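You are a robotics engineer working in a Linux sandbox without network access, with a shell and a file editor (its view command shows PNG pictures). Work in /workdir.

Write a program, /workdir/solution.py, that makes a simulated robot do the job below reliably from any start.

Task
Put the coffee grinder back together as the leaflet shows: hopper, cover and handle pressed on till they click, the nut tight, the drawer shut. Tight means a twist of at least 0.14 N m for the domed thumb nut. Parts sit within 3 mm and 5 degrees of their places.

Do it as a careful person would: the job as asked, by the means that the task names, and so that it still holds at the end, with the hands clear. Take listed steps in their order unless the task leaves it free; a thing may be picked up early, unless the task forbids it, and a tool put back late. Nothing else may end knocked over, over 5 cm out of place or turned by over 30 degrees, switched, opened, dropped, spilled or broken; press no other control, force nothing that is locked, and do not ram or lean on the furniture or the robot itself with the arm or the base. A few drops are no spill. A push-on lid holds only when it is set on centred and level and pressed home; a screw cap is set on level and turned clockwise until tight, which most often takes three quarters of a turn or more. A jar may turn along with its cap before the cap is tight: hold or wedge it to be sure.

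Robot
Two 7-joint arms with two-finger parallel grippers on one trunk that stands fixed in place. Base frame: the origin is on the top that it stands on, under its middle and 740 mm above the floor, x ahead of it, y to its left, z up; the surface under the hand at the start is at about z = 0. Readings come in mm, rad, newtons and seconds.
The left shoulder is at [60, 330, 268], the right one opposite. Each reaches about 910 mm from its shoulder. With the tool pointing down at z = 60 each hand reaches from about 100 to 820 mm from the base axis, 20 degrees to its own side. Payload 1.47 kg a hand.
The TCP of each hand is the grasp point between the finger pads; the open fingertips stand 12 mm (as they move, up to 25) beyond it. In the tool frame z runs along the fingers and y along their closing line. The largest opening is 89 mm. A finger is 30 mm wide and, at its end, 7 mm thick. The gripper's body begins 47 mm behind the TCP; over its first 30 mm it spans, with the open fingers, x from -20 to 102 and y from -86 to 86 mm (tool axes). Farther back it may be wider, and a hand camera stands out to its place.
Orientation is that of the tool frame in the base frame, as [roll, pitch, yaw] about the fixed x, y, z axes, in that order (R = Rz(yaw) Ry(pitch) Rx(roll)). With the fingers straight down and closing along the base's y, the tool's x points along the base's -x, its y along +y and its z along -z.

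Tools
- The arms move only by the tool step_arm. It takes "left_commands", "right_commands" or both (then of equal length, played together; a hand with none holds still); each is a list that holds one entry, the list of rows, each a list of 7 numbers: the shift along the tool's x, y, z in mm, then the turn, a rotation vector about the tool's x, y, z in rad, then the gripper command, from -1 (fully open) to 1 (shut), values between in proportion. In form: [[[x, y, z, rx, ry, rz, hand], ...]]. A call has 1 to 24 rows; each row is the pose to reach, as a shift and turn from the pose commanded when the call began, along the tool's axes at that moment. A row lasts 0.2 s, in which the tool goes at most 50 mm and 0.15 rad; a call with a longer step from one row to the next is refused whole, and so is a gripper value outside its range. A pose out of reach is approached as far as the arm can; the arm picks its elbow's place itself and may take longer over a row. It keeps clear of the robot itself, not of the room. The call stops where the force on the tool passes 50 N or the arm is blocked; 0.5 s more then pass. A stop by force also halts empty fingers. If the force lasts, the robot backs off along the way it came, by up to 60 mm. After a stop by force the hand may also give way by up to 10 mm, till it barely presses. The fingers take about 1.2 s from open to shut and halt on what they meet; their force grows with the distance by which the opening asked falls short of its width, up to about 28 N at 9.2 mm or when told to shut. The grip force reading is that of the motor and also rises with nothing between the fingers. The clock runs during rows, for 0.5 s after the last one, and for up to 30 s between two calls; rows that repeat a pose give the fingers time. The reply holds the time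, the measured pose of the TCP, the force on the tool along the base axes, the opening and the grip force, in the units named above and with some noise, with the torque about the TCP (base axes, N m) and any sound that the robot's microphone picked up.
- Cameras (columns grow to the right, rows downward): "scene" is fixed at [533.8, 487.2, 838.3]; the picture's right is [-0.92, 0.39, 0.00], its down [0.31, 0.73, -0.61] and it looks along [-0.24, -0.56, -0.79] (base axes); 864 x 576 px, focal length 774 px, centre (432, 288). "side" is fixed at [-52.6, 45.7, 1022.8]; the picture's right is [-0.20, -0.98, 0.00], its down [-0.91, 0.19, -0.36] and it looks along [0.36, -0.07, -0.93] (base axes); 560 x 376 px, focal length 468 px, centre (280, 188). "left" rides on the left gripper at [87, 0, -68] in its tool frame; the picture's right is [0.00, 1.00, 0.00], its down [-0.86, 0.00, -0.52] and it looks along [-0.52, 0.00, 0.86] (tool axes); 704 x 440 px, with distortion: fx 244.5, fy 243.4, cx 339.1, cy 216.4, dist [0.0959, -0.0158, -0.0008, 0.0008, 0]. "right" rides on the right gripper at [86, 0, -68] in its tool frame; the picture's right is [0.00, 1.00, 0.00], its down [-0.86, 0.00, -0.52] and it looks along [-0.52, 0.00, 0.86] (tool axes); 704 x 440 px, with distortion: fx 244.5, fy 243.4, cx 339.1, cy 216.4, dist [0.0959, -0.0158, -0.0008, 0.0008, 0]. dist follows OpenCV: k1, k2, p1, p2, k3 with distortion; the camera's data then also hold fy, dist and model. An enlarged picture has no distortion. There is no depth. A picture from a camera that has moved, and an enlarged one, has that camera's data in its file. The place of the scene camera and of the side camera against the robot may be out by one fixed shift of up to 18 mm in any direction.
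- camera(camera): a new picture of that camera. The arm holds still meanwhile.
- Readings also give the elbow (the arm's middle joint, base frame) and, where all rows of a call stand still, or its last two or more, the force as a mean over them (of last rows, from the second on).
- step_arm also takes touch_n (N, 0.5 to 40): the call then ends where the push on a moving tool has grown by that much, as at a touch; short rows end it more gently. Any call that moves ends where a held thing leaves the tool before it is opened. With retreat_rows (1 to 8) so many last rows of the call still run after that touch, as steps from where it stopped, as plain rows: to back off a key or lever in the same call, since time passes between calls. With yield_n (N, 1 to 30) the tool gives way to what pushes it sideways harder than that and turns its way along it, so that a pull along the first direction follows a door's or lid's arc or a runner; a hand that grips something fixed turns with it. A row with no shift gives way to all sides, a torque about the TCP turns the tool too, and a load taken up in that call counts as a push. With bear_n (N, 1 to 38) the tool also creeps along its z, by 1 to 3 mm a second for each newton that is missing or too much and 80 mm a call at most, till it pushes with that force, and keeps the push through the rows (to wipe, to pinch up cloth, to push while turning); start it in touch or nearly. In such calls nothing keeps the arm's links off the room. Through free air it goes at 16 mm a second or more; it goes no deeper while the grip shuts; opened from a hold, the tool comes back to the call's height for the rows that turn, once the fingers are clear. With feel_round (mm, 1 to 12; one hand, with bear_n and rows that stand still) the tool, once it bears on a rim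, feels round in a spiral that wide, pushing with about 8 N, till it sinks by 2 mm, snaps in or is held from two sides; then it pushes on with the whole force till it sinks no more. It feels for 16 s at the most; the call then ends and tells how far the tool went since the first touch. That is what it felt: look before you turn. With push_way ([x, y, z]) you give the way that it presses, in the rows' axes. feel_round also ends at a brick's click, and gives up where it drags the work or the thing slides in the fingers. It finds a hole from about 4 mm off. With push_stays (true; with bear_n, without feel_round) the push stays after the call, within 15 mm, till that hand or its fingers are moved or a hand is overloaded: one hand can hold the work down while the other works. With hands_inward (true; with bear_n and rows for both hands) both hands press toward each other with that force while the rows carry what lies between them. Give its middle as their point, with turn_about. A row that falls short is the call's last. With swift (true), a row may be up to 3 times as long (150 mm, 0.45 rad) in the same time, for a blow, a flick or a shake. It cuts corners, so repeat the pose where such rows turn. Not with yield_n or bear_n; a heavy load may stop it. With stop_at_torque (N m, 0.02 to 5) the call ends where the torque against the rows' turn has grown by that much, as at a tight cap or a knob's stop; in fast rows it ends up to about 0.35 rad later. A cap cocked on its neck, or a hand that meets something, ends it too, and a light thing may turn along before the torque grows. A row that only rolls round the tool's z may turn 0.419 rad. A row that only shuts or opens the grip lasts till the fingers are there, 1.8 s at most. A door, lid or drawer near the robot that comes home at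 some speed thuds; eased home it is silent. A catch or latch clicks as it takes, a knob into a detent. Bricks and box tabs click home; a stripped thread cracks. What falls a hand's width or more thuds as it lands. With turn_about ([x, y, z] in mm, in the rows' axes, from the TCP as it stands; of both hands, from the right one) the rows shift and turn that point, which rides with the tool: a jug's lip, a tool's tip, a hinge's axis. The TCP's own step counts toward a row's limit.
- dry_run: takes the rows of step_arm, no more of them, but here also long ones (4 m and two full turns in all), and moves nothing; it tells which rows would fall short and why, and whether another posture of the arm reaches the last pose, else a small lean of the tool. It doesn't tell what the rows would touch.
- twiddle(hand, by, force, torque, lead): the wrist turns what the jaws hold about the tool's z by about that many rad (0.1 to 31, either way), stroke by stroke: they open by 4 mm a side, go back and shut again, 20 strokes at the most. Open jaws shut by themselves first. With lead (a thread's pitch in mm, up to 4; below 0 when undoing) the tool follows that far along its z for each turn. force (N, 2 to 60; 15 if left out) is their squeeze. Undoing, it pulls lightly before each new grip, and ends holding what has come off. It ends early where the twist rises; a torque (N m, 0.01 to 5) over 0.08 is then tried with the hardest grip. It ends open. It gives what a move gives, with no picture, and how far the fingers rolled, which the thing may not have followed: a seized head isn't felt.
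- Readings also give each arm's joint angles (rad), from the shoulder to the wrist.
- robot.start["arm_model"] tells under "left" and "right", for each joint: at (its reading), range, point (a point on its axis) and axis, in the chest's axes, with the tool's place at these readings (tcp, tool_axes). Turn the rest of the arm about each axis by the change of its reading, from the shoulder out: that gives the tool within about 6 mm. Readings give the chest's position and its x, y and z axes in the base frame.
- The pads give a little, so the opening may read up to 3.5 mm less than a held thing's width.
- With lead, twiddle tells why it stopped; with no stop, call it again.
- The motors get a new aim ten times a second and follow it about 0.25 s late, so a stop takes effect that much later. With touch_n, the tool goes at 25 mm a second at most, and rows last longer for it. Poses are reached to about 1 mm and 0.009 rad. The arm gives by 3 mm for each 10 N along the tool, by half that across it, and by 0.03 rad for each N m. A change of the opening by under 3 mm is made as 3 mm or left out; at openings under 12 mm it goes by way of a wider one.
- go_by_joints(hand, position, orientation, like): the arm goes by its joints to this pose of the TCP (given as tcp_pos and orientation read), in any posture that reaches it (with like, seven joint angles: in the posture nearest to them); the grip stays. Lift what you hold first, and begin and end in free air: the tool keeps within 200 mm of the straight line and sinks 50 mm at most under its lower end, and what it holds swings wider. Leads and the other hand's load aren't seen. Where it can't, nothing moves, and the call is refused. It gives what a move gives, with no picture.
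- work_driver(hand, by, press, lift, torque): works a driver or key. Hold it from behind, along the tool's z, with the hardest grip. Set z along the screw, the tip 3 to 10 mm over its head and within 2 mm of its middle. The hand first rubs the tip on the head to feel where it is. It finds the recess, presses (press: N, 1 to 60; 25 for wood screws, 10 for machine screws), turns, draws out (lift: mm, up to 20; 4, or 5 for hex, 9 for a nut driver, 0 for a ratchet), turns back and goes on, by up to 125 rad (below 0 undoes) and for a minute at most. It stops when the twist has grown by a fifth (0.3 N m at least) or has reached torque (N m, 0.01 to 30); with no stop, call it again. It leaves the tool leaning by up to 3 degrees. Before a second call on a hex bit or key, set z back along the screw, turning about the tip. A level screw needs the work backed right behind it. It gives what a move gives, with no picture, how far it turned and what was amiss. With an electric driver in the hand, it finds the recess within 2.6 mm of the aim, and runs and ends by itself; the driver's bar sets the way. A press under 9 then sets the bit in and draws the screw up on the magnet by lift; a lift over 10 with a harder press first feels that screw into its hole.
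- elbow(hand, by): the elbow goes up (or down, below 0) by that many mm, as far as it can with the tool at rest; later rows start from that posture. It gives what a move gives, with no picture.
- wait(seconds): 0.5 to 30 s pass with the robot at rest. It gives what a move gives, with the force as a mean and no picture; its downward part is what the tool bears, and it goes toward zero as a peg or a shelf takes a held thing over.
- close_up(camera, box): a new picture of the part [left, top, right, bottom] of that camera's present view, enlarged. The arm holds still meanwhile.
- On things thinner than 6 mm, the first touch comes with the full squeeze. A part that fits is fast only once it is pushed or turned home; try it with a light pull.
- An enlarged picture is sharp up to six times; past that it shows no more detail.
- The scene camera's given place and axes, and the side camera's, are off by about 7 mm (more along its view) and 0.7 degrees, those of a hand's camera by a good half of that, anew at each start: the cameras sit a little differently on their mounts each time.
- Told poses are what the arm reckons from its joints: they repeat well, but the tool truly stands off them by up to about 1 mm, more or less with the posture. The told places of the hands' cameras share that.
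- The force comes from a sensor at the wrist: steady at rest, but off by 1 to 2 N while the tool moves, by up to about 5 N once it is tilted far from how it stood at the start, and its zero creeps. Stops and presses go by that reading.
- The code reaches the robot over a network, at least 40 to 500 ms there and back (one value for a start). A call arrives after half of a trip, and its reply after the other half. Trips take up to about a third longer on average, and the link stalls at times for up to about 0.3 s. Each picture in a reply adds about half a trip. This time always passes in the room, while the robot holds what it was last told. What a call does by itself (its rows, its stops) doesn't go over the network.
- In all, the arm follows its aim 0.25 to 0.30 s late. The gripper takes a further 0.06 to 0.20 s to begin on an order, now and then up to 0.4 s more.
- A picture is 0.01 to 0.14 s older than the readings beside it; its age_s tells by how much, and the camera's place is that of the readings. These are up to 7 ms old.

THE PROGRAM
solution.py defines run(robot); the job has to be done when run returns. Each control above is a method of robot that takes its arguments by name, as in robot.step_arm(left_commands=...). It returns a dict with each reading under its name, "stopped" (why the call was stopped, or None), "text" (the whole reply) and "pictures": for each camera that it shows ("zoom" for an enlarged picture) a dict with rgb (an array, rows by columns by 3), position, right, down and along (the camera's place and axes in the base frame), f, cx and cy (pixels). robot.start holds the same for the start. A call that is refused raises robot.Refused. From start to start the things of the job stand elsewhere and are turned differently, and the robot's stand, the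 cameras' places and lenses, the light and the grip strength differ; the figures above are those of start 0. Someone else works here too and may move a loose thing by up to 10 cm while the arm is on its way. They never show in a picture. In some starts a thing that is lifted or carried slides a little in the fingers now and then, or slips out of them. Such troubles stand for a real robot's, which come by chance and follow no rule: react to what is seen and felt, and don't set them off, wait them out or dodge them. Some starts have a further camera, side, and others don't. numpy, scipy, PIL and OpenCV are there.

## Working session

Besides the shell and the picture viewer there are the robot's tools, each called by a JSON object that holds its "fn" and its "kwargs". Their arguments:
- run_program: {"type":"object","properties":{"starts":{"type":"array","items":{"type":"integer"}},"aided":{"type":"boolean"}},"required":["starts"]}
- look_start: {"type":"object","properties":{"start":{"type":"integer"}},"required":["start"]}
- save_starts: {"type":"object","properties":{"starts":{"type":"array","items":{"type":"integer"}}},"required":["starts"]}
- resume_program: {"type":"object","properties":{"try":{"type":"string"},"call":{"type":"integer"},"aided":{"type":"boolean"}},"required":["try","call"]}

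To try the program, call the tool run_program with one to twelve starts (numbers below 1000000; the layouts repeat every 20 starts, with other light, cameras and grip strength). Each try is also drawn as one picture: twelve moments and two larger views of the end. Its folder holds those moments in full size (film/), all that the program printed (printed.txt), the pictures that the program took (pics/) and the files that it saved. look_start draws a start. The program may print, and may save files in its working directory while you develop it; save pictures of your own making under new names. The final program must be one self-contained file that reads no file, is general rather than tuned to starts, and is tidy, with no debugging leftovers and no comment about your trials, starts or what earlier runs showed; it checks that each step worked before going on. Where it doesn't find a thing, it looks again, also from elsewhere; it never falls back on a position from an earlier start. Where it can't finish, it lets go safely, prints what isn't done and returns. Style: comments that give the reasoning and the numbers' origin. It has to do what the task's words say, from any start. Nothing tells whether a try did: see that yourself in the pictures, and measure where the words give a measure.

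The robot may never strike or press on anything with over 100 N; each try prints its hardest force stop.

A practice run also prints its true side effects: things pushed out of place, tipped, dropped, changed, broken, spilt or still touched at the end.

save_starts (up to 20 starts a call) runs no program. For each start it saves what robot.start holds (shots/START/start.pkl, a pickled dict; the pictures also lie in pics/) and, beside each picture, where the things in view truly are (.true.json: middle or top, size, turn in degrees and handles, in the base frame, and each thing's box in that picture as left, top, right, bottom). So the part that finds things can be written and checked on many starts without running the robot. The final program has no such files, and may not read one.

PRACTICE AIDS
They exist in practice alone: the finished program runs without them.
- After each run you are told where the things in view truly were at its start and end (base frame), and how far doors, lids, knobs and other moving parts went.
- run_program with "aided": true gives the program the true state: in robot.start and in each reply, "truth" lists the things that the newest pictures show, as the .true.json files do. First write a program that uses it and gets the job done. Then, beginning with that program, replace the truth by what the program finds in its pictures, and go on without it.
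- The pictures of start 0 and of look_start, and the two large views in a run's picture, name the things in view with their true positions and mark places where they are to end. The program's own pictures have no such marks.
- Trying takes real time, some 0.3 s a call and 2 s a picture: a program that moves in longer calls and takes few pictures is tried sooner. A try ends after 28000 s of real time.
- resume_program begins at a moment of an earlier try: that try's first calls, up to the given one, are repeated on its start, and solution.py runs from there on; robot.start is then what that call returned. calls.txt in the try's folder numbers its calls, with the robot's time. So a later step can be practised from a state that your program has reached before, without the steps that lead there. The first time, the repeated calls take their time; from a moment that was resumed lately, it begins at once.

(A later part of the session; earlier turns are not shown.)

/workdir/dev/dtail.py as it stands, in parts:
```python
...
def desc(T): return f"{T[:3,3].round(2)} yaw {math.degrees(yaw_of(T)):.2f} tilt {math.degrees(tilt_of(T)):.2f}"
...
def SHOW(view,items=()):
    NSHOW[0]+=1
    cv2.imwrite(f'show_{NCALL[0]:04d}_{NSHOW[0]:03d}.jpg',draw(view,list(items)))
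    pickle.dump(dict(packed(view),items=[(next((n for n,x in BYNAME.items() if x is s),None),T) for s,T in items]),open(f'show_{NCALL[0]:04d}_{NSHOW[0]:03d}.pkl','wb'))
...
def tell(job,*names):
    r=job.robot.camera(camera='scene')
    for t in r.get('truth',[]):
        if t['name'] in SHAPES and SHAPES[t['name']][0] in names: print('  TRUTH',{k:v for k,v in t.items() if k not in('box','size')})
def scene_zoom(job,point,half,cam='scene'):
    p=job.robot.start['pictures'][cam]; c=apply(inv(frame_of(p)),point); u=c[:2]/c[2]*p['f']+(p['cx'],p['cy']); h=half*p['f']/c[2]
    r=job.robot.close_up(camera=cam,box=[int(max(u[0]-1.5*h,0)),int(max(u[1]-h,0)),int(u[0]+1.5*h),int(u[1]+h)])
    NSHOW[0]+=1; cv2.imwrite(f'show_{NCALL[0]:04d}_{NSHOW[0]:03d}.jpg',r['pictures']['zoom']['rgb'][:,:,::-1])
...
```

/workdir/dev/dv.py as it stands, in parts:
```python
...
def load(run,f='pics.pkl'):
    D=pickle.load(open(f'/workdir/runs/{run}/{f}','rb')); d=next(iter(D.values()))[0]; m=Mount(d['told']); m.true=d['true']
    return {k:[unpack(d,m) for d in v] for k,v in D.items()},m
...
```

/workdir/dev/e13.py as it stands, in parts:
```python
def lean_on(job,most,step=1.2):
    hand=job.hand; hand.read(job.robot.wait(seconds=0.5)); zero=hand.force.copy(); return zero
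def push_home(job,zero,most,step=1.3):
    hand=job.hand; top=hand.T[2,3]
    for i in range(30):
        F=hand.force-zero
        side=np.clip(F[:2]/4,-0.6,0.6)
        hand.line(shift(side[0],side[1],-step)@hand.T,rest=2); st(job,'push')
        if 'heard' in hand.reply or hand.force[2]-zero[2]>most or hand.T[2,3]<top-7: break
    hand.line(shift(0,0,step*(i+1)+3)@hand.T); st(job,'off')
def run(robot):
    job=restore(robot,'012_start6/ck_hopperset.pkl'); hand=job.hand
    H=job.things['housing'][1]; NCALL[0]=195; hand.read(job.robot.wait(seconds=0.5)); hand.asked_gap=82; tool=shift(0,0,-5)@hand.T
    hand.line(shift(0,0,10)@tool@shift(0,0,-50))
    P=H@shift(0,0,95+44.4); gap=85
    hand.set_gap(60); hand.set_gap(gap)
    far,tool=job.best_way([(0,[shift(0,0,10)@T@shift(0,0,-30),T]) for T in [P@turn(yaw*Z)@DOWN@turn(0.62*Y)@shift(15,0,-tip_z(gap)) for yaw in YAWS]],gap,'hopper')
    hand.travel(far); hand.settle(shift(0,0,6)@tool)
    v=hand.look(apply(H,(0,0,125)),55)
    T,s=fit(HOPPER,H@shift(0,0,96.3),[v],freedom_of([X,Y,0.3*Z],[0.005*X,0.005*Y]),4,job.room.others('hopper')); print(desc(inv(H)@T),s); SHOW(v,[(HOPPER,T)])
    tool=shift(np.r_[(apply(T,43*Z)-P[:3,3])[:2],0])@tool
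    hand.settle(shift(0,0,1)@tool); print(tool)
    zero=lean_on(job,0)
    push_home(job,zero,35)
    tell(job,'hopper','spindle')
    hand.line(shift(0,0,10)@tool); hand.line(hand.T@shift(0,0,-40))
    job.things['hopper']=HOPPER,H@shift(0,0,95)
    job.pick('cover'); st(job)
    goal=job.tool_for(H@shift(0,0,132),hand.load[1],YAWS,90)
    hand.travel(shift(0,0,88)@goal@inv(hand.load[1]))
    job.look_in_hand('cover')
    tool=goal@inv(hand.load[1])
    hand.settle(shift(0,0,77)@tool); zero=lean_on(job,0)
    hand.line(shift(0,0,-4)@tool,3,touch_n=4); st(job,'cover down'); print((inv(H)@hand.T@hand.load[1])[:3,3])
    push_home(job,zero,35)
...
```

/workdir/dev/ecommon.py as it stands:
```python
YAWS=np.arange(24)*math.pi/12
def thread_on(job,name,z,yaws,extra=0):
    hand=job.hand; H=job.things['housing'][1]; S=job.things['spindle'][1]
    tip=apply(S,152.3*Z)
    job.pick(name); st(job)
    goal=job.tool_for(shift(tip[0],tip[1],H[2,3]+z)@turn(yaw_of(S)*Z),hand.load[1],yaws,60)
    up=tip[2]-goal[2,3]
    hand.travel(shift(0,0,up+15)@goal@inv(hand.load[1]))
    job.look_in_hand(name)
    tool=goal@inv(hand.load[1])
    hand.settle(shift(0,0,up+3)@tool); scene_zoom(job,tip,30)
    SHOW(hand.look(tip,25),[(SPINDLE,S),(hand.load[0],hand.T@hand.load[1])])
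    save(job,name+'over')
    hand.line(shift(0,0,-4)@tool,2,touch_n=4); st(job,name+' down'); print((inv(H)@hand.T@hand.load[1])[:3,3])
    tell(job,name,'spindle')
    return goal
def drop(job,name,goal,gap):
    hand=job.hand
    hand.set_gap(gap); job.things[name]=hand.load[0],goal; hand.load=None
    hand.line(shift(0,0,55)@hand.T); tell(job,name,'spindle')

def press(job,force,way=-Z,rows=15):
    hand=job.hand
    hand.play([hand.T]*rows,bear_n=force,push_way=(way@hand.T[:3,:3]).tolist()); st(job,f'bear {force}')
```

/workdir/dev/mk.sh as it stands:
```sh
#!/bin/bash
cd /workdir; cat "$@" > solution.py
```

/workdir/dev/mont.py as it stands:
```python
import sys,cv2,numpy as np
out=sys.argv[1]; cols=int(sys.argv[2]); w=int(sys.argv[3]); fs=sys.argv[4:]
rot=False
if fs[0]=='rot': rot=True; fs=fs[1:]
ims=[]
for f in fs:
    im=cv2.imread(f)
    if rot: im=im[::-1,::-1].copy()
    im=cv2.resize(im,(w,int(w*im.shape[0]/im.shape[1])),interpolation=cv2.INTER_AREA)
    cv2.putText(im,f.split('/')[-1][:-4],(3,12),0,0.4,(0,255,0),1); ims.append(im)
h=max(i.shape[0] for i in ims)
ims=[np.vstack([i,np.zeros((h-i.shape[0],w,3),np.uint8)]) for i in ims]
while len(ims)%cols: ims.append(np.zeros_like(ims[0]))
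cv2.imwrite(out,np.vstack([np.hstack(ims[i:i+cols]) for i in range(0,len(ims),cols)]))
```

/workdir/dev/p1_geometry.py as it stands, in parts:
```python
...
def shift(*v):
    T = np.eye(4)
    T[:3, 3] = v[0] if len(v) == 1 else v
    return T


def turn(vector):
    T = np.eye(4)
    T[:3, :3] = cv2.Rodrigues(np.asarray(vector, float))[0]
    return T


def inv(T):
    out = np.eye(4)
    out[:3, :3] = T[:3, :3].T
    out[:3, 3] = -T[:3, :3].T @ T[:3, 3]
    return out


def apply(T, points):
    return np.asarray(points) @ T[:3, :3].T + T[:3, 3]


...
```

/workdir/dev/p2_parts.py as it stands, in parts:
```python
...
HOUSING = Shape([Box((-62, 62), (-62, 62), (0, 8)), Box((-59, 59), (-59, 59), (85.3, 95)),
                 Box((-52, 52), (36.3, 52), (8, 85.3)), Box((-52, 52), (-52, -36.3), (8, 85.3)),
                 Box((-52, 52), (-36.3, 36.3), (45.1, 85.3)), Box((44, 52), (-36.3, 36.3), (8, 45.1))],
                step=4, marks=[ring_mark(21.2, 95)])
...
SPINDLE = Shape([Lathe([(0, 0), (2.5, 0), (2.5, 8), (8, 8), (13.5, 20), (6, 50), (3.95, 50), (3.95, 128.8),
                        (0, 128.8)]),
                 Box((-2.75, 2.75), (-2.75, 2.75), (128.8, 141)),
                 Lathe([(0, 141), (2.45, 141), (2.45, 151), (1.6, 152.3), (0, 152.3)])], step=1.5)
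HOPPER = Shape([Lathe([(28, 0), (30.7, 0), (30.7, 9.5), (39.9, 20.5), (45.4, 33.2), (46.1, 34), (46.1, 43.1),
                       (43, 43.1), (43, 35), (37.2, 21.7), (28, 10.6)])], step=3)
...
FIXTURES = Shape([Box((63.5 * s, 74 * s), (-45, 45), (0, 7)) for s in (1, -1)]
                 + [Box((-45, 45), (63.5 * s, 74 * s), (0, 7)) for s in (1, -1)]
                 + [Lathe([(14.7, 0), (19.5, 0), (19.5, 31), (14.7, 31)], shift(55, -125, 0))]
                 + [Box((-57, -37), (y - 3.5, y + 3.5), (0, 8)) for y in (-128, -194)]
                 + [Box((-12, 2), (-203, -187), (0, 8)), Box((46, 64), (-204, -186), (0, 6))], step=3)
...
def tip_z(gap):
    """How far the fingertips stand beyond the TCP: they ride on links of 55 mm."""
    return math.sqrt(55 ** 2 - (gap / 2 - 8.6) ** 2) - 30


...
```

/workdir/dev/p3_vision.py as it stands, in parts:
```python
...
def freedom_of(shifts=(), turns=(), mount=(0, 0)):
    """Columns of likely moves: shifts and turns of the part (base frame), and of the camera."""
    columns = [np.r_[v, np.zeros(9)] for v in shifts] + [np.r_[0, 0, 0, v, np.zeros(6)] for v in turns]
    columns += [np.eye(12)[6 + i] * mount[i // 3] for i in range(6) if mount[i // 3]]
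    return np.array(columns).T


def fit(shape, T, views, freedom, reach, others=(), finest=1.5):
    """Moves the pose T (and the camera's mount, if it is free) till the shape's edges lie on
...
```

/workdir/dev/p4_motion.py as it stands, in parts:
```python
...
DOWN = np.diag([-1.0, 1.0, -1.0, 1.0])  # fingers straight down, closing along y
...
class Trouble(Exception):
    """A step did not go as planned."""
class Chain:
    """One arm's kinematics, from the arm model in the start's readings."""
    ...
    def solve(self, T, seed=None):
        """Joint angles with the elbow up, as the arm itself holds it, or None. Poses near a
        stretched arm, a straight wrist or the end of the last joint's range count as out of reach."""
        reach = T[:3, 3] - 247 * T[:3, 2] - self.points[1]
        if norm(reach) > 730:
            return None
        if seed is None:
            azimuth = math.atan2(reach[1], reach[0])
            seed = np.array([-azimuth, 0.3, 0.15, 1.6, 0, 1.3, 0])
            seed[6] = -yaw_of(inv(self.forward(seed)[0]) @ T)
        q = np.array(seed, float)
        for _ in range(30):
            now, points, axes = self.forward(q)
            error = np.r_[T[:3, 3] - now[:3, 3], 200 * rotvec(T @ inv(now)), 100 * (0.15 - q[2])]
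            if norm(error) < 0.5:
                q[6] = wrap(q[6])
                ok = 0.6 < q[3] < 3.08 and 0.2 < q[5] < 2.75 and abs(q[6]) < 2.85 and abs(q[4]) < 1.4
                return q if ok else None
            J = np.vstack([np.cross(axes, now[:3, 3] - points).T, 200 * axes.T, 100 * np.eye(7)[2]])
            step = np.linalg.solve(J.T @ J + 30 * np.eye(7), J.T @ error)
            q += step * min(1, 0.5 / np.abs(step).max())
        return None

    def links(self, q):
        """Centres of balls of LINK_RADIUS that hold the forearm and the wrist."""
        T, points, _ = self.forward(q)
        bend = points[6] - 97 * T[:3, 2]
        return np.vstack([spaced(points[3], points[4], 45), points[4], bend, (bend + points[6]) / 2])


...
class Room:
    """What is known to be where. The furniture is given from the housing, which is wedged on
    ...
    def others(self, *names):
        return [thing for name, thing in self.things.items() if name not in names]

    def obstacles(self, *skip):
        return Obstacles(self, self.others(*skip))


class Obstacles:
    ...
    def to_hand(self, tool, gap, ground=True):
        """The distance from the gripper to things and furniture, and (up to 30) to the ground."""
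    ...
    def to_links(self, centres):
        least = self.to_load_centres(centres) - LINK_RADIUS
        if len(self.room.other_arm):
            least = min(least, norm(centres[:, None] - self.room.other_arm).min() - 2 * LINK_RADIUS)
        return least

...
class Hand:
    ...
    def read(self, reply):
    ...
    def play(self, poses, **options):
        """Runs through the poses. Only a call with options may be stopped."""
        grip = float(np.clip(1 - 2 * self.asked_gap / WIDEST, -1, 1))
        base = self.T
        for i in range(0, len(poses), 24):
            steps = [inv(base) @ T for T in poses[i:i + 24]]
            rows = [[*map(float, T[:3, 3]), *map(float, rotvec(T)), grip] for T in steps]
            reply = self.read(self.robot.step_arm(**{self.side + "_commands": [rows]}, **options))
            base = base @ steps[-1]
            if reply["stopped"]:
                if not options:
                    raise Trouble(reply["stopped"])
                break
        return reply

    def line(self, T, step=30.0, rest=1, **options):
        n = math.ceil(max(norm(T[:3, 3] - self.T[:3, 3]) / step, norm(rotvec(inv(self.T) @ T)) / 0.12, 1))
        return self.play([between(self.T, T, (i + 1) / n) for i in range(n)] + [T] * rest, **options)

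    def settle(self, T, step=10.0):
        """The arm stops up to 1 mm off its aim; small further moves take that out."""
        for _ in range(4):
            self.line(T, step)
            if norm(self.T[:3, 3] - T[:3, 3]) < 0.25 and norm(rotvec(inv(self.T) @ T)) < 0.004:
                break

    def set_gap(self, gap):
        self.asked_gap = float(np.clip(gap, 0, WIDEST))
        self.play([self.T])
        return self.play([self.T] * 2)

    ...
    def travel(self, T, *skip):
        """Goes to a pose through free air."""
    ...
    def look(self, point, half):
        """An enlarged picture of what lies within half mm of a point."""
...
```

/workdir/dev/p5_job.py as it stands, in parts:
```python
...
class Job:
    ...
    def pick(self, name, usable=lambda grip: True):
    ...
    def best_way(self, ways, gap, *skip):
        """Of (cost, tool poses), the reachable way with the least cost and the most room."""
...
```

{"fn": "resume_program", "kwargs": {"try": "014_start6", "call": 195, "aided": true}}

```text
start 6: the program crashed; ended at 282 s after 30 calls; force stops 0; side effects: none; picture: runs/024_start6/film.png
truly, at the start (base frame, mm): grounds drawer middle [256.0, -319.0, 29.0], turned 98.0 degrees; burr ring middle [173.0, 72.0, 26.0], turned 12.0 degrees; burr spindle middle [425.0, -230.0, 86.0], turned -90.0 degrees; knurled collar middle [425.0, -300.0, 20.0], turned -90.0 degrees; fibre washer middle [365.0, -300.0, 20.0], turned -90.0 degrees; grinder crank middle [397.0, -364.0, 12.0], turned -169.0 degrees; bean hopper middle [425.0, 26.0, 32.0], turned 165.0 degrees; hopper cover middle [293.0, 65.0, 29.0], turned -90.0 degrees; domed thumb nut middle [370.0, -230.0, 20.0], turned -90.0 degrees; crank handle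 middle [236.0, 163.0, 17.0], turned 17.0 degrees; grinder housing middle [370.0, -105.0, 58.0], turned -90.0 degrees; blue hand towel middle [158.0, -537.0, 585.0], its own corners [[285.0, -536.0, 433.0], [48.0, -529.0, 444.0], [23.0, -540.0, 456.0], [293.0, -547.0, 461.0]], 6% lying open; coffee grinder leaflet middle [586.0, -257.0, 133.0], turned -91.0 degrees; coffee grinder work board middle [315.0, -105.0, 21.0], turned -90.0 degrees
truly, at the end (base frame, mm): grounds drawer middle [354.0, -105.0, 39.0], turned -90.0 degrees; burr ring middle [371.0, -106.0, 99.0], turned 4.0 degrees; burr spindle middle [370.0, -105.0, 139.0], turned -87.0 degrees; knurled collar middle [425.0, -300.0, 20.0], turned -90.0 degrees; fibre washer middle [365.0, -300.0, 20.0], turned -90.0 degrees; grinder crank middle [397.0, -364.0, 12.0], turned -169.0 degrees; bean hopper middle [371.0, -105.0, 127.0], turned -68.0 degrees; hopper cover middle [293.0, 65.0, 29.0], turned -90.0 degrees; domed thumb nut middle [370.0, -230.0, 20.0], turned -90.0 degrees; crank handle middle [236.0, 163.0, 17.0], turned 17.0 degrees; grinder housing middle [371.0, -105.0, 58.0], turned -90.0 degrees; coffee grinder work board middle [315.0, -105.0, 21.0], turned -90.0 degrees; coffee grinder leaflet middle [586.0, -257.0, 133.0], turned -91.0 degrees; blue hand towel middle [158.0, -537.0, 585.0], its own corners [[285.0, -536.0, 433.0], [48.0, -529.0, 444.0], [23.0, -540.0, 456.0], [293.0, -547.0, 461.0]], 6% lying open
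19 ways
[ 0.04 -0.27 95.29] yaw -0.00 tilt 0.21 0.30439032903631424
[[  -0.707    0.495   -0.505  367.138]
 [   0.403    0.869    0.287 -102.281]
 [   0.581    0.      -0.814  170.058]
 [   0.       0.       0.       1.   ]]
  push t 266.2 [ 367.4 -102.3  169.8] F [-0.9  0.2 -0.2] M [-0.02 -0.12 -0.02] gap 84.4 
  push t 267.5 [ 367.5 -102.1  169.4] F [-0.8 -0.1  0.7] M [-0.02 -0.09 -0.02] gap 84.4 
  push t 268.7 [ 367.7 -102.4  169.2] F [-1.2  0.4  3.9] M [ 0.02 -0.12 -0.02] gap 84.8 
  push t 269.9 [ 367.9 -102.5  169. ] F [-1.9  1.5  6. ] M [ 0.03 -0.13 -0.02] gap 84.8 
  push t 271.2 [ 367.6 -102.5  168.9] F [-0.9  0.3  7.2] M [ 0.01 -0.15 -0.03] gap 85.2 
  push t 272.4 [ 367.6 -102.4  168.7] F [-1.1  0.4  9. ] M [ 0.04 -0.15 -0.04] gap 85.5 
  push t 273.6 [ 367.5 -102.5  168.5] F [-1.5  1.1 10.8] M [ 0.03 -0.13 -0.02] gap 86.1 
  push t 275.4 [ 368.4 -102.6  168.9] F [-0.7  1.5 14. ] M [ 0.05 -0.25 -0.01] gap 82.8 
  push t 276.7 [ 368.3 -102.2  168.6] F [-0.8  0.6 15.4] M [ 0.04 -0.22 -0.02] gap 83.6 
  push t 277.9 [ 368.4 -101.9  168.4] F [-1.1  0.9 17.1] M [ 0.05 -0.24 -0.03] gap 83.6 
  push t 279.1 [ 368.5 -101.8  168.2] F [-1.2  1.4 19. ] M [ 0.05 -0.22 -0.02] gap 84.0 
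  push t 281.0 [ 368.6 -101.2  166.8] F [-1.   3.3 19.3] M [ 0.   -0.1  -0.09] gap 84.0 heard: snap
Traceback (most recent call last):
  File "solution.py", line 1109, in run
    push_home(job,zero,35)
    ~~~~~~~~~^^^^^^^^^^^^^
  File "solution.py", line 1095, in push_home
    hand.line(shift(0,0,step*(i+1)+3)@hand.T); st(job,'off')
    ~~~~~~~~~^^^^^^^^^^^^^^^^^^^^^^^^^^^^^^^^
  File "solution.py", line 690, in line
    return self.play([between(self.T, T, (i + 1) / n) for i in range(n)] + [T] * rest, **options)
           ~~~~~~~~~^^^^^^^^^^^^^^^^^^^^^^^^^^^^^^^^^^^^^^^^^^^^^^^^^^^^^^^^^^^^^^^^^^^^^^^^^^^^^
  File "solution.py", line 684, in play
    raise Trouble(reply["stopped"])
<run_path>.Trouble: stopped in row 2 (left hand): the held thing left the tool; the commanded pose is now the measured one
```

```bash
cd /workdir; python3 - <<'EOF'
s=open('dev/p4_motion.py').read()
s=s.replace('''            if reply["stopped"]:
                if not options:
                    raise Trouble(reply["stopped"])
                break
        return reply
''','''            if reply["stopped"]:
                if "left the tool" in reply["stopped"] and not self.load:
                    continue
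                if not options:
                    raise Trouble(reply["stopped"])
                break
        return reply
''')
open('dev/p4_motion.py','w').write(s)
s=open('dev/e13.py').read()
s=s.replace("def push_home(job,zero,most,step=1.3):","def push_home(job,zero,most,step=1.3,on=False):")
s=s.replace("if 'heard' in hand.reply or hand.force","if ('heard' in hand.reply and not on) or hand.force")
s=s.replace("    push_home(job,zero,35)\n    tell(job,'hopper','spindle')","    push_home(job,zero,34,2,True)\n    tell(job,'hopper','spindle')")
s=s.replace("gap=85","gap=84")
open('dev/e13.py','w').write(s)
EOF
dev/mk.sh dev/p[1-5]_*.py dev/dtail.py dev/ecommon.py dev/e13.py
```

```text
(no output)
```

{"fn": "resume_program", "kwargs": {"try": "014_start6", "call": 195, "aided": true}}

```text
start 6: the program crashed; ended at 430 s after 151 calls; force stops 0; side effects: none; picture: runs/025_start6/film.png
truly, at the start (base frame, mm): grounds drawer middle [256.0, -319.0, 29.0], turned 98.0 degrees; burr ring middle [173.0, 72.0, 26.0], turned 12.0 degrees; burr spindle middle [425.0, -230.0, 86.0], turned -90.0 degrees; knurled collar middle [425.0, -300.0, 20.0], turned -90.0 degrees; fibre washer middle [365.0, -300.0, 20.0], turned -90.0 degrees; grinder crank middle [397.0, -364.0, 12.0], turned -169.0 degrees; bean hopper middle [425.0, 26.0, 32.0], turned 165.0 degrees; hopper cover middle [293.0, 65.0, 29.0], turned -90.0 degrees; domed thumb nut middle [370.0, -230.0, 20.0], turned -90.0 degrees; crank handle middle [236.0, 163.0, 17.0], turned 17.0 degrees; grinder housing middle [370.0, -105.0, 58.0], turned -90.0 degrees; blue hand towel middle [158.0, -537.0, 585.0], its own corners [[285.0, -536.0, 433.0], [48.0, -529.0, 444.0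], [23.0, -540.0, 456.0], [293.0, -547.0, 461.0]], 6% lying open; coffee grinder leaflet middle [586.0, -257.0, 133.0], turned -91.0 degrees; coffee grinder work board middle [315.0, -105.0, 21.0], turned -90.0 degrees
truly, at the end (base frame, mm): grounds drawer middle [353.0, -104.0, 39.0], turned -90.0 degrees; burr ring middle [369.0, -105.0, 99.0], turned 4.0 degrees; burr spindle middle [370.0, -104.0, 139.0], turned -88.0 degrees; knurled collar middle [370.0, -105.0, 182.0], turned -40.0 degrees; fibre washer middle [370.0, -105.0, 189.0], turned -130.0 degrees; grinder crank middle [394.0, -362.0, 12.0], turned -167.0 degrees; bean hopper middle [370.0, -104.0, 127.0], turned -69.0 degrees; hopper cover middle [370.0, -104.0, 160.0], turned -120.0 degrees; domed thumb nut middle [370.0, -230.0, 20.0], turned -90.0 degrees; crank handle middle [236.0, 163.0, 17.0], turned 17.0 degrees; coffee grinder leaflet middle [586.0, -257.0, 133.0], turned -91.0 degrees; grinder housing middle [370.0, -104.0, 58.0], turned -90.0 degrees; coffee grinder work board middle [315.0, -105.0, 21.0], turned -90.0 degrees; blue hand towel middle [158.0, -537.0, 585.0], its own corners [[285.0, -536.0, 433.0], [48.0, -529.0, 444.0], [23.0, -540.0, 456.0], [293.0, -547.0, 461.0]], 6% lying open
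, -104.0, 139.0], 'yaw': -88.0, 'tilt': 0, 'foot_top_z': [63.0, 215.0]}
  TRUTH {'name': 'knurled collar', 'centre': [371.0, -105.0, 183.0], 'yaw': -40.0, 'tilt': 1, 'foot_top_z': [178.0, 187.0]}
  TRUTH {'name': 'burr spindle', 'centre': [370.0, -104.0, 139.0], 'yaw': -88.0, 'tilt': 0, 'foot_top_z': [63.0, 215.0]}
  TRUTH {'name': 'knurled collar', 'centre': [370.0, -105.0, 182.0], 'yaw': -40.0, 'tilt': 0, 'foot_top_z': [178.0, 187.0]}
washer seen [ 364.53 -298.47   18.  ] yaw -90.00 tilt 0.00 0.46 lean 0
gap 21.6 [ 0.1 -0.3 -0.3]
lifted 21.6 [-0.3 -0.4 -0.5]
washer in hand [-1.64 -0.73 -1.07] [-1.83  1.14 -1.03] 0.53
   t 398.3 [ 364.  -298.    94.6] F [-0.3 -0.4 -0.5] M [ 0.07 -0.07  0.01] gap 21.6 
washer in hand [ 0.2  -0.68  0.16] [-0.01  0.3   0.59] 0.56
CHECKPOINT washerover call 326 time 405.6
  washer down t 408.3 [ 369.  -103.7  229.4] F [-0.6  0.5  0.3] M [ 0.05 -0.02  0.01] gap 21.6 stopped in row 11 (left hand): TOUCH
[ -1.732   1.41  191.051]
  TRUTH {'name': 'burr spindle', 'centre': [370.0, -105.0, 139.0], 'yaw': -88.0, 'tilt': 1, 'foot_top_z': [63.0, 215.0]}
  TRUTH {'name': 'fibre washer', 'centre': [370.0, -106.0, 205.0], 'yaw': -116.0, 'tilt': 1, 'foot_top_z': [203.0, 208.0]}
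  TRUTH {'name': 'burr spindle', 'centre': [370.0, -104.0, 139.0], 'yaw': -88.0, 'tilt': 0, 'foot_top_z': [63.0, 215.0]}
  TRUTH {'name': 'fibre washer', 'centre': [370.0, -105.0, 189.0], 'yaw': -130.0, 'tilt': 0, 'foot_top_z': [187.0, 191.0]}
CHECKPOINT washer call 333 time 413.2
crank seen [ 432.94 -355.07    0.  ] yaw -168.59 tilt 0.00 0.32 lean 0.2
gap 6.0 [ 0.2 -0.1 -0.5]
Traceback (most recent call last):
  File "solution.py", line 1129, in run
    job.pick('crank'); st(job)
    ~~~~~~~~^^^^^^^^^
  File "solution.py", line 945, in pick
    hand.line(shift(50 * Z) @ hand.T, 12)
    ~~~~~~~~~^^^^^^^^^^^^^^^^^^^^^^^^^^^^
  File "solution.py", line 692, in line
    return self.play([between(self.T, T, (i + 1) / n) for i in range(n)] + [T] * rest, **options)
           ~~~~~~~~~^^^^^^^^^^^^^^^^^^^^^^^^^^^^^^^^^^^^^^^^^^^^^^^^^^^^^^^^^^^^^^^^^^^^^^^^^^^^^
  File "solution.py", line 686, in play
    raise Trouble(reply["stopped"])
<run_path>.Trouble: stopped in row 6 (left hand): the held thing left the tool; the commanded pose is now the measured one
```

```bash
cd /workdir; cut -c1-170 runs/025_start6/printed.txt | head -60
```

```text
19 ways
[-0.06 -0.43 95.11] yaw -0.00 tilt 0.39 0.3151663666413524
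[[  -0.707    0.495   -0.505  367.241]
 [   0.403    0.869    0.287 -102.283]
 [   0.581    0.      -0.814  170.373]
 [   0.       0.       0.       1.   ]]
  push t 267.3 [ 367.1 -102.3  169.8] F [-0.7  0.   0.4] M [-0.01 -0.1  -0.02] gap 83.6 
  push t 268.6 [ 367.4 -102.5  169.5] F [-1.2  0.8  4.2] M [ 0.04 -0.11 -0.03] gap 83.6 
  push t 269.8 [ 367.7 -102.4  169. ] F [-2.   1.8  7.8] M [ 0.08 -0.13 -0.03] gap 84.0 
  push t 271.0 [ 367.4 -102.5  168.7] F [-1.6  2.1  9.5] M [ 0.11 -0.17 -0.03] gap 84.4 
  push t 272.8 [ 368.7 -102.1  169.1] F [ 0.   1.1 13. ] M [ 0.13 -0.27 -0.01] gap 82.8 
  push t 274.1 [ 368.6 -102.2  168.7] F [-0.9  2.3 16.3] M [ 0.15 -0.27 -0.01] gap 83.2 
  push t 275.3 [ 368.8 -102.2  167.8] F [-1.2  2.9 18.8] M [ 0.12 -0.25 -0.01] gap 83.6 
  push t 277.5 [ 367.  -100.9  164.3] F [-3.3  3.2 16.4] M [ 0.16 -0.25  0.04] gap 90.7 heard: snap
  off t 278.4 [366.8 -99.6 174.2] F [-0.7 -0.1  0.2] M [ 0.   -0.12 -0.04] gap 84.0 stopped in row 2 (left hand): the held thing left the tool; the commanded pose is now 
  TRUTH {'name': 'burr spindle', 'centre': [370.0, -105.0, 139.0], 'yaw': -87.0, 'tilt': 0, 'foot_top_z': [63.0, 215.0]}
  TRUTH {'name': 'bean hopper', 'centre': [371.0, -105.0, 127.0], 'yaw': -68.0, 'tilt': 0, 'foot_top_z': [105.0, 148.0]}
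cover seen [292.36  66.49  10.5 ] yaw -90.00 tilt 0.00 0.38 lean 0
gap 25.2 [-0.3 -0.3  0.1]
lifted 25.2 [-0.4  0.1 -1. ]
cover in hand [-0.86  0.14  0.35] [-0.76 -0.22 -0.03] 0.35
   t 301.0 [291.9  66.8 111.4] F [-0.4  0.1 -1. ] M [-0.02 -0.08  0.01] gap 25.2 
cover in hand [0.98 0.26 2.41] [-1.76  1.99 -0.53] 0.42
  cover down t 317.0 [ 369.7 -101.9  194.1] F [-0.3  0.1  0.2] M [-0.04 -0.04  0.01] gap 25.2 stopped in row 3 (left hand): TOUCH
[  0.058  -0.351 134.667]
  push t 318.3 [ 369.3 -101.4  193.9] F [-0.2 -0.5  2.4] M [-0.04 -0.01  0.02] gap 25.2 
  push t 319.5 [ 369.4 -101.6  193.9] F [-0.5  0.   4.1] M [-0.04  0.02  0.02] gap 25.2 
  push t 320.7 [ 369.6 -102.   193.8] F [-0.7  0.2  5.4] M [-0.01  0.02  0.02] gap 25.2 
  push t 322.2 [ 369.7 -102.   193.8] F [-0.4  0.1  7.9] M [-0.01  0.05  0.02] gap 25.2 
  push t 323.4 [ 369.7 -102.1  193.8] F [-0.8  0.7  9.4] M [0.   0.07 0.02] gap 25.2 
  push t 324.7 [ 369.7 -102.2  193.7] F [-1.3  1.6 10.8] M [0.   0.09 0.02] gap 25.2 
  push t 325.9 [ 369.8 -102.1  193.6] F [-2.2  1.4 13.4] M [0.01 0.06 0.02] gap 25.2 
  push t 327.1 [ 369.7 -102.1  193.6] F [-1.2  1.2 14.4] M [0.   0.05 0.02] gap 25.2 
  push t 328.4 [ 369.9 -102.1  193.4] F [-1.6  1.6 15.8] M [0.02 0.01 0.02] gap 25.2 
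  push t 329.6 [ 369.6 -101.9  192.5] F [-2.2  2.7 17.6] M [0.01 0.03 0.04] gap 25.2 heard: snap
  off t 330.6 [368.5 -99.2 193.6] F [ 1.7 -2.4 -4.7] M [-0.04 -0.1  -0.01] gap 25.2 
  TRUTH {'name': 'burr spindle', 'centre': [369.0, -104.0, 139.0], 'yaw': -88.0, 'tilt': 0, 'foot_top_z': [63.0, 215.0]}
  TRUTH {'name': 'hopper cover', 'centre': [370.0, -104.0, 160.0], 'yaw': -120.0, 'tilt': 0, 'foot_top_z': [141.0, 178.0]}
spindle [-0.04  0.01 52.79] yaw -86.31 tilt 0.84 tip [ -1.745   1.439 205.072] 0.22
collar seen [ 425.16 -298.23   15.9 ] yaw -90.00 tilt 0.00 0.51 lean 0.2
gap 29.6 [-0.7  0.4  0. ]
lifted 29.6 [-0.5 -0.1 -0.7]
collar in hand [0.54 0.   1.63] [ 0.08 -0.   -0.18] 0.43
   t 361.3 [ 425.8 -293.6   94. ] F [-0.5 -0.1 -0.7] M [ 0.03 -0.08  0.02] gap 29.6 
collar in hand [-0.34  0.56 -0.38] [-0.81 -0.08 -0.19] 0.48
CHECKPOINT collarover call 297 time 371.4
  collar down t 376.6 [366.2 -99.8 206.6] F [-0.2  0.4  0.4] M [ 0.01 -0.01  0.01] gap 29.6 stopped in row 23 (left hand): TOUCH
[ -0.968   1.212 168.235]
  TRUTH {'name': 'burr spindle', 'centre': [370.0, -104.0, 139.0], 'yaw': -88.0, 'tilt': 0, 'foot_top_z': [63.0, 215.0]}
  TRUTH {'name': 'knurled collar', 'centre': [371.0, -105.0, 183.0], 'yaw': -40.0, 'tilt': 1, 'foot_top_z': [178.0, 187.0]}
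  TRUTH {'name': 'burr spindle', 'centre': [370.0, -104.0, 139.0], 'yaw': -88.0, 'tilt': 0, 'foot_top_z': [63.0, 215.0]}
  TRUTH {'name': 'knurled collar', 'centre': [370.0, -105.0, 182.0], 'yaw': -40.0, 'tilt': 0, 'foot_top_z': [178.0, 187.0]}
washer seen [ 364.53 -298.47   18.  ] yaw -90.00 tilt 0.00 0.46 lean 0
gap 21.6 [ 0.1 -0.3 -0.3]
lifted 21.6 [-0.3 -0.4 -0.5]
washer in hand [-1.64 -0.73 -1.07] [-1.83  1.14 -1.03] 0.53
   t 398.3 [ 364.  -298.    94.6] F [-0.3 -0.4 -0.5] M [ 0.07 -0.07  0.01] gap 21.6 
washer in hand [ 0.2  -0.68  0.16] [-0.01  0.3   0.59] 0.56
CHECKPOINT washerover call 326 time 405.6
  washer down t 408.3 [ 369.  -103.7  229.4] F [-0.6  0.5  0.3] M [ 0.05 -0.02  0.01] gap 21.6 stopped in row 11 (left hand): TOUCH
```

```bash
cd /workdir; sed -i 's/abs(q\[4\]) < 1.4/abs(q[4]) < 2.1/' dev/p4_motion.py; cat > dev/t9.py <<'EOF'
exec(open('/workdir/dev/dv.py').read())
np.set_printoptions(suppress=True,precision=2,linewidth=200)
st=pickle.load(open('/workdir/shots/6/start.pkl','rb'))
ch=Chain(st,'left'); print(ch.range)
for hx,hy in ((420,-55),(370,-105),(420,-155),(370,-55)):
    room=Room(); H=shift(hx,hy,10); room.bench=H; room.things['housing']=HOUSING,H; room.things['spindle']=SPINDLE,H@shift(0,0,53); room.things['fixtures']=FIXTURES,H
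    ob=room.obstacles(); print('H',hx,hy)
    for k in range(24):
        T=H@shift(0,0,139.4)@turn(k*math.pi/12*Z)@DOWN@turn(math.pi/2*Y)@shift(15,0,5)
        q=ch.solve(T)
        if q is not None: print(k,T[:3,0],T[:3,2],q,round(ob.to_hand(T,80),1),round(ob.to_links(ch.links(q)),1),round(ch.links(q)[:,2].min()))
EOF
python3 dev/t9.py
```

```text
[[-3.05  3.05]
 [-2.02  2.06]
 [-3.05  3.05]
 [-0.05  3.16]
 [-3.05  3.05]
 [-1.66  3.11]
 [-3.05  3.05]]
H 420 -55
1 [-0. -0.  1.] [-0.97 -0.26 -0.  ] [ 0.37  1.29  0.15  0.77  0.95  2.28 -2.22] 6.1 -76.6 164
2 [-0. -0.  1.] [-0.87 -0.5  -0.  ] [ 0.29  1.    0.15  1.28  1.01  1.99 -2.36] -3.7 -56.7 164
3 [-0. -0.  1.] [-0.71 -0.71 -0.  ] [ 0.23  0.81  0.15  1.63  1.16  1.78 -2.46] -4.6 -25.2 164
4 [-0. -0.  1.] [-0.5  -0.87 -0.  ] [ 0.21  0.65  0.15  1.92  1.36  1.6  -2.55] -3.7 15.7 164
5 [-0. -0.  1.] [-0.26 -0.97 -0.  ] [ 0.21  0.51  0.15  2.16  1.61  1.47 -2.67] 6.8 36.1 164
6 [-0. -0.  1.] [-0. -1. -0.] [ 0.26  0.39  0.15  2.36  1.92  1.37 -2.79] 14.0 28.6 164
12 [ 0. -0.  1.] [ 1. -0. -0.] [ 1.11  0.41  0.15  2.32 -1.89  1.49  2.73] 14.0 18.0 164
13 [0. 0. 1.] [ 0.97  0.26 -0.  ] [ 1.16  0.54  0.15  2.1  -1.63  1.63  2.64] 6.8 28.8 164
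14 [0. 0. 1.] [ 0.87  0.5  -0.  ] [ 1.18  0.69  0.15  1.84 -1.42  1.79  2.55] -3.7 32.0 164
15 [0. 0. 1.] [ 0.71  0.71 -0.  ] [ 1.17  0.86  0.15  1.54 -1.27  1.97  2.48] -4.6 39.8 164
16 [0. 0. 1.] [ 0.5   0.87 -0.  ] [ 1.16  1.07  0.15  1.16 -1.18  2.19  2.4 ] -3.7 49.2 164
H 370 -105
1 [-0. -0.  1.] [-0.97 -0.26 -0.  ] [ 0.47  1.15  0.15  1.01  0.98  2.13 -2.28] 6.1 -76.5 164
2 [-0. -0.  1.] [-0.87 -0.5  -0.  ] [ 0.4   0.92  0.15  1.44  1.09  1.88 -2.39] -3.7 -56.7 164
3 [-0. -0.  1.] [-0.71 -0.71 -0.  ] [ 0.36  0.74  0.15  1.75  1.26  1.68 -2.49] -4.6 -25.3 164
4 [-0. -0.  1.] [-0.5  -0.87 -0.  ] [ 0.35  0.59  0.15  2.02  1.48  1.53 -2.6 ] -3.7 15.7 164
5 [-0. -0.  1.] [-0.26 -0.97 -0.  ] [ 0.37  0.46  0.15  2.24  1.77  1.41 -2.72] 6.8 35.8 164
11 [ 0. -0.  1.] [ 0.97 -0.26 -0.  ] [ 1.19  0.37  0.15  2.39 -2.06  1.43  2.77] 6.8 -17.9 164
12 [ 0. -0.  1.] [ 1. -0. -0.] [ 1.26  0.49  0.15  2.19 -1.76  1.55  2.67] 14.0 -3.7 164
13 [0. 0. 1.] [ 0.97  0.26 -0.  ] [ 1.3   0.63  0.15  1.95 -1.52  1.7   2.58] 6.8 -7.5 164
14 [0. 0. 1.] [ 0.87  0.5  -0.  ] [ 1.31  0.79  0.15  1.67 -1.35  1.88  2.5 ] -3.7 -22.2 164
H 420 -155
2 [-0. -0.  1.] [-0.87 -0.5  -0.  ] [ 0.45  1.19  0.15  0.96  1.15  1.95 -2.19] -3.7 -56.5 164
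3 [-0. -0.  1.] [-0.71 -0.71 -0.  ] [ 0.41  0.93  0.15  1.42  1.28  1.69 -2.35] -4.6 -25.3 164
4 [-0. -0.  1.] [-0.5  -0.87 -0.  ] [ 0.4   0.75  0.15  1.74  1.5   1.5  -2.48] -3.7 15.7 164
5 [-0. -0.  1.] [-0.26 -0.97 -0.  ] [ 0.43  0.61  0.15  1.99  1.78  1.35 -2.62] 6.8 35.9 164
12 [ 0. -0.  1.] [ 1. -0. -0.] [ 1.18  0.62  0.15  1.97 -1.84  1.5   2.58] 14.0 26.3 164
13 [0. 0. 1.] [ 0.97  0.26 -0.  ] [ 1.23  0.77  0.15  1.71 -1.61  1.67  2.47] 6.8 2.7 164
14 [0. 0. 1.] [ 0.87  0.5  -0.  ] [ 1.26  0.96  0.15  1.37 -1.45  1.87  2.36] -3.7 -6.2 164
15 [0. 0. 1.] [ 0.71  0.71 -0.  ] [ 1.28  1.24  0.15  0.86 -1.39  2.1   2.19] -4.6 3.0 164
H 370 -55
0 [-0.  0.  1.] [-1.  0. -0.] [ 0.49  1.34  0.15  0.66  0.86  2.43 -2.25] 12.4 -83.4 164
1 [-0. -0.  1.] [-0.97 -0.26 -0.  ] [ 0.39  1.04  0.15  1.2   0.89  2.13 -2.39] 6.1 -76.4 164
2 [-0. -0.  1.] [-0.87 -0.5  -0.  ] [ 0.31  0.85  0.15  1.55  1.01  1.91 -2.46] -3.7 -56.8 164
3 [-0. -0.  1.] [-0.71 -0.71 -0.  ] [ 0.26  0.69  0.15  1.84  1.18  1.73 -2.54] -4.6 -25.3 164
4 [-0. -0.  1.] [-0.5  -0.87 -0.  ] [ 0.24  0.54  0.15  2.1   1.4   1.58 -2.63] -3.7 15.7 164
5 [-0. -0.  1.] [-0.26 -0.97 -0.  ] [ 0.25  0.41  0.15  2.32  1.66  1.47 -2.74] 6.8 36.0 164
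6 [-0. -0.  1.] [-0. -1. -0.] [ 0.31  0.29  0.15  2.51  1.99  1.39 -2.85] 14.0 28.6 164
11 [ 0. -0.  1.] [ 0.97 -0.26 -0.  ] [ 1.15  0.27  0.15  2.55 -2.09  1.44  2.84] 6.8 -17.9 164
12 [ 0. -0.  1.] [ 1. -0. -0.] [ 1.24  0.39  0.15  2.36 -1.77  1.55  2.74] 14.0 -22.5 164
13 [0. 0. 1.] [ 0.97  0.26 -0.  ] [ 1.27  0.52  0.15  2.14 -1.52  1.68  2.66] 6.8 -5.5 164
14 [0. 0. 1.] [ 0.87  0.5  -0.  ] [ 1.28  0.66  0.15  1.88 -1.33  1.84  2.59] -3.7 1.3 164
15 [0. 0. 1.] [ 0.71  0.71 -0.  ] [ 1.26  0.82  0.15  1.59 -1.18  2.02  2.53] -4.6 7.3 164
17 [0. 0. 1.] [ 0.26  0.97 -0.  ] [ 1.2   1.27  0.15  0.77 -1.06  2.46  2.37] 6.8 42.2 164
```

```bash
cd /workdir; python3 - <<'EOF'
s=open('dev/e13.py').read()
a=s.index("    P=H@shift"); b=s.index("    job.things['hopper']=HOPPER,H@shift(0,0,95)")
s=s[:a]+'''    P=H@shift(0,0,95+44.4); gap=80
    hand.set_gap(60); hand.set_gap(gap)
    far,tool=job.best_way([(0,[shift(0,0,15)@T@shift(0,0,-10),T]) for T in [P@turn(yaw*Z)@DOWN@turn(math.pi/2*Y)@shift(15,0,19-tip_z(gap)) for yaw in YAWS]],gap,'hopper')
    hand.travel(far); st(job,'far'); print(hand.q); hand.settle(shift(0,0,6)@tool)
    v=hand.look(apply(H,(0,0,125)),55)
    T,s=fit(HOPPER,H@shift(0,0,96.3),[v],freedom_of([X,Y,0.3*Z],[0.005*X,0.005*Y]),4,job.room.others('hopper')); print(desc(inv(H)@T),s); SHOW(v,[(HOPPER,T)])
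    hand.settle(shift(0,0,1)@tool); print(tool)
    zero=lean_on(job,0); scene_zoom(job,P[:3,3],100)
    push_home(job,zero,34,2.5,True)
    tell(job,'hopper','spindle')
    hand.line(far)
'''+s[b:]
s=s.replace("    job.pick('crank'); st(job)\n","    return\n")
open('dev/e13.py','w').write(s)
EOF
dev/mk.sh dev/p[1-5]_*.py dev/dtail.py dev/ecommon.py dev/e13.py
```

```text
(no output)
```

{"fn": "resume_program", "kwargs": {"try": "014_start6", "call": 195, "aided": true}}

```text
start 6: the program ran to its end; ended at 418 s after 146 calls; force stops 0; side effects: none; picture: runs/026_start6/film.png
truly, at the start (base frame, mm): grounds drawer middle [256.0, -319.0, 29.0], turned 98.0 degrees; burr ring middle [173.0, 72.0, 26.0], turned 12.0 degrees; burr spindle middle [425.0, -230.0, 86.0], turned -90.0 degrees; knurled collar middle [425.0, -300.0, 20.0], turned -90.0 degrees; fibre washer middle [365.0, -300.0, 20.0], turned -90.0 degrees; grinder crank middle [397.0, -364.0, 12.0], turned -169.0 degrees; bean hopper middle [425.0, 26.0, 32.0], turned 165.0 degrees; hopper cover middle [293.0, 65.0, 29.0], turned -90.0 degrees; domed thumb nut middle [370.0, -230.0, 20.0], turned -90.0 degrees; crank handle middle [236.0, 163.0, 17.0], turned 17.0 degrees; grinder housing middle [370.0, -105.0, 58.0], turned -90.0 degrees; blue hand towel middle [158.0, -537.0, 585.0], its own corners [[285.0, -536.0, 433.0], [48.0, -529.0, 444.0], [23.0, -540.0, 456.0], [293.0, -547.0, 461.0]], 6% lying open; coffee grinder leaflet middle [586.0, -257.0, 133.0], turned -91.0 degrees; coffee grinder work board middle [315.0, -105.0, 21.0], turned -90.0 degrees
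truly, at the end (base frame, mm): grounds drawer middle [354.0, -105.0, 39.0], turned -90.0 degrees; burr ring middle [371.0, -106.0, 99.0], turned 4.0 degrees; burr spindle middle [371.0, -106.0, 139.0], turned -87.0 degrees; knurled collar middle [371.0, -107.0, 184.0], turned -54.0 degrees; fibre washer middle [371.0, -107.0, 202.0], turned -129.0 degrees; grinder crank middle [397.0, -364.0, 12.0], turned -169.0 degrees; bean hopper middle [371.0, -106.0, 128.0], turned -63.0 degrees; hopper cover middle [371.0, -106.0, 161.0], turned -124.0 degrees; domed thumb nut middle [370.0, -230.0, 20.0], turned -90.0 degrees; crank handle middle [236.0, 163.0, 17.0], turned 17.0 degrees; grinder housing middle [371.0, -106.0, 58.0], turned -90.0 degrees; coffee grinder work board middle [315.0, -105.0, 21.0], turned -90.0 degrees; blue hand towel middle [158.0, -537.0, 585.0], its own corners [[285.0, -536.0, 433.0], [48.0, -529.0, 444.0], [23.0, -540.0, 456.0], [293.0, -547.0, 461.0]], 6% lying open; coffee grinder leaflet middle [586.0, -257.0, 133.0], turned -91.0 degrees
heard: snap
  off t 330.6 [ 368.5 -100.6  203.4] F [-0.2 -0.1 -1.4] M [ 0.02 -0.04  0.01] gap 24.1 
  TRUTH {'name': 'burr spindle', 'centre': [371.0, -106.0, 139.0], 'yaw': -87.0, 'tilt': 0, 'foot_top_z': [63.0, 215.0]}
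  TRUTH {'name': 'hopper cover', 'centre': [371.0, -106.0, 161.0], 'yaw': -124.0, 'tilt': 0, 'foot_top_z': [142.0, 179.0]}
spindle [-0.03  0.19 53.06] yaw -86.16 tilt 0.35 tip [  0.155  -0.713 205.361] 0.22
collar seen [ 424.92 -298.4    15.9 ] yaw -90.00 tilt 0.00 0.51 lean 0.2
gap 29.6 [-0.5  0.   0.1]
lifted 29.6 [-0.2 -0.1 -0.8]
collar in hand [ 0.27 -0.97  1.4 ] [-0.19  0.05 -0.58] 0.44
   t 360.9 [ 424.9 -295.1   93.7] F [-0.2 -0.1 -0.8] M [ 0.02 -0.05  0.02] gap 29.6 
collar in hand [0.25 0.65 0.24] [-0.3  -0.26 -0.67] 0.47
CHECKPOINT collarover call 302 time 373.9
  collar down t 379.1 [ 368.6 -102.5  207.7] F [ 0.  -0.2  0.2] M [ 0.05 -0.01  0.02] gap 29.6 stopped in row 23 (left hand): TOUCH
[  0.067  -1.472 169.914]
  TRUTH {'name': 'burr spindle', 'centre': [371.0, -106.0, 139.0], 'yaw': -87.0, 'tilt': 0, 'foot_top_z': [63.0, 215.0]}
  TRUTH {'name': 'knurled collar', 'centre': [371.0, -107.0, 184.0], 'yaw': -54.0, 'tilt': 0, 'foot_top_z': [179.0, 188.0]}
  TRUTH {'name': 'burr spindle', 'centre': [371.0, -106.0, 139.0], 'yaw': -87.0, 'tilt': 0, 'foot_top_z': [63.0, 215.0]}
  TRUTH {'name': 'knurled collar', 'centre': [371.0, -107.0, 184.0], 'yaw': -54.0, 'tilt': 0, 'foot_top_z': [179.0, 188.0]}
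washer seen [ 364.46 -298.47   18.  ] yaw -90.00 tilt 0.00 0.48 lean 0
gap 21.6 [-0.3 -0.1  0.1]
lifted 21.6 [ 0.  -0.5 -0.1]
washer in hand [-1.62 -1.38 -1.24] [-2.23  1.54  0.37] 0.52
   t 399.6 [ 364.8 -298.3   93.9] F [ 0.  -0.5 -0.1] M [ 0.08 -0.02  0.01] gap 21.6 
washer in hand [-0.04 -0.15 -0.39] [-0.27 -0.5  -1.32] 0.54
CHECKPOINT washerover call 334 time 410.2
  washer down t 413.2 [ 371.2 -106.6  230.1] F [0.1 0.1 0. ] M [0.09 0.   0.01] gap 21.6 stopped in row 12 (left hand): TOUCH
[  0.116  -0.716 191.37 ]
  TRUTH {'name': 'burr spindle', 'centre': [371.0, -106.0, 139.0], 'yaw': -87.0, 'tilt': 1, 'foot_top_z': [63.0, 215.0]}
  TRUTH {'name': 'fibre washer', 'centre': [372.0, -109.0, 206.0], 'yaw': -118.0, 'tilt': 2, 'foot_top_z': [204.0, 209.0]}
  TRUTH {'name': 'burr spindle', 'centre': [371.0, -106.0, 139.0], 'yaw': -87.0, 'tilt': 0, 'foot_top_z': [63.0, 215.0]}
  TRUTH {'name': 'fibre washer', 'centre': [371.0, -107.0, 202.0], 'yaw': -129.0, 'tilt': 36, 'foot_top_z': [191.0, 213.0]}
CHECKPOINT washer call 341 time 418.1
```

```bash
cd /workdir; cut -c1-170 runs/026_start6/printed.txt | head -34; ls runs/026_start6/show*jpg | head -3; python3 dev/mont.py v/a.png 2 600 $(ls runs/026_start6/show*jpg | head -2)
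```

```text
1 ways
  far t 258.2 [373.1 -97.9 179.9] F [-0.7 -0.2 -0.1] M [0.05 0.02 0.14] gap 79.6 
[ 0.328  0.41   0.166  2.267  1.749  1.417 -2.691]
[-0.21  2.2  95.9 ] yaw -0.00 tilt 0.20 0.23266134907387953
[[  -0.      -0.967   -0.253  369.858]
 [  -0.       0.253   -0.967 -107.915]
 [   1.       0.      -0.     165.509]
 [   0.       0.       0.       1.   ]]
  push t 269.6 [ 370.2 -107.2  165.8] F [-0.4  2.8  8.7] M [ 0.46 -0.07  0.17] gap 79.6 
  push t 270.8 [ 370.1 -107.3  164.9] F [-1.6  3.2 13.2] M [ 0.65 -0.11  0.19] gap 79.6 
  push t 272.1 [ 370.  -107.5  164.7] F [-1.3  3.7 16.8] M [ 0.81 -0.14  0.2 ] gap 79.6 
  push t 273.3 [ 369.9 -107.7  164.6] F [-2.2  3.7 22.9] M [ 1.02 -0.1   0.22] gap 79.6 
  push t 274.5 [ 369.7 -107.7  164.6] F [-1.3  3.1 26.5] M [ 1.07 -0.14  0.19] gap 79.6 
  push t 275.8 [ 369.8 -108.1  164.5] F [-2.3  4.5 32.5] M [ 1.3  -0.05  0.23] gap 79.6 
  push t 277.0 [ 369.8 -108.2  164.5] F [-1.5  3.9 36.3] M [1.39 0.01 0.22] gap 79.6 
  push t 278.2 [ 369.7 -108.2  164.5] F [-0.6  2.6 39.8] M [ 1.43 -0.02  0.17] gap 79.6 
  off t 279.3 [ 365.4 -104.   167.1] F [-0.8  0.1  0.4] M [0.09 0.   0.16] gap 79.6 
  TRUTH {'name': 'burr spindle', 'centre': [370.0, -105.0, 139.0], 'yaw': -87.0, 'tilt': 0, 'foot_top_z': [63.0, 215.0]}
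  TRUTH {'name': 'bean hopper', 'centre': [371.0, -105.0, 128.0], 'yaw': -63.0, 'tilt': 0, 'foot_top_z': [106.0, 149.0]}
cover seen [292.09  66.16  10.5 ] yaw -90.00 tilt 0.00 0.38 lean 0
gap 25.2 [-0.8 -0.3 -0.2]
lifted 25.2 [-0.3 -0.4 -0.9]
cover in hand [-0.66 -0.08  0.21] [-1.27 -0.74 -0.7 ] 0.36
   t 299.9 [291.4  67.2 111.5] F [-0.3 -0.4 -0.9] M [ 0.06 -0.06  0.01] gap 25.2 
cover in hand [ 0.34  0.6  -4.44] [-0.85  1.8   1.98] 0.41
  cover down t 315.6 [ 369.3 -102.3  201.4] F [-0.2 -0.4  0.5] M [-0.04 -0.09  0.03] gap 24.1 stopped in row 3 (left hand): TOUCH
[ -0.167   0.333 135.212]
  push t 316.9 [ 369.4 -102.5  201.3] F [-0.4  0.   2. ] M [-0.05 -0.03  0.03] gap 24.1 
  push t 318.1 [ 369.5 -102.7  201.2] F [-0.6  0.   3.7] M [-0.01 -0.01  0.02] gap 24.1 
  push t 319.4 [ 369.8 -102.5  201.1] F [-0.7 -0.3  5. ] M [-0.01  0.01  0.02] gap 24.1 
  push t 320.6 [ 369.8 -103.1  201.4] F [-0.3  0.2  7.5] M [-0.05  0.04  0.03] gap 24.1 
  push t 322.2 [ 369.9 -103.4  201.3] F [-0.4  0.5  8.8] M [-0.03  0.06  0.02] gap 24.1 
  push t 323.4 [ 370.  -103.6  201.1] F [-0.8  1.2 10.3] M [-0.01  0.08  0.02] gap 24.1 
  push t 324.7 [ 370.4 -103.6  201. ] F [-1.4  1.2 13. ] M [-0.01  0.05  0.01] gap 24.1 
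runs/026_start6/show_0211_001.jpg
runs/026_start6/show_0217_002.jpg
runs/026_start6/show_0234_003.jpg
```

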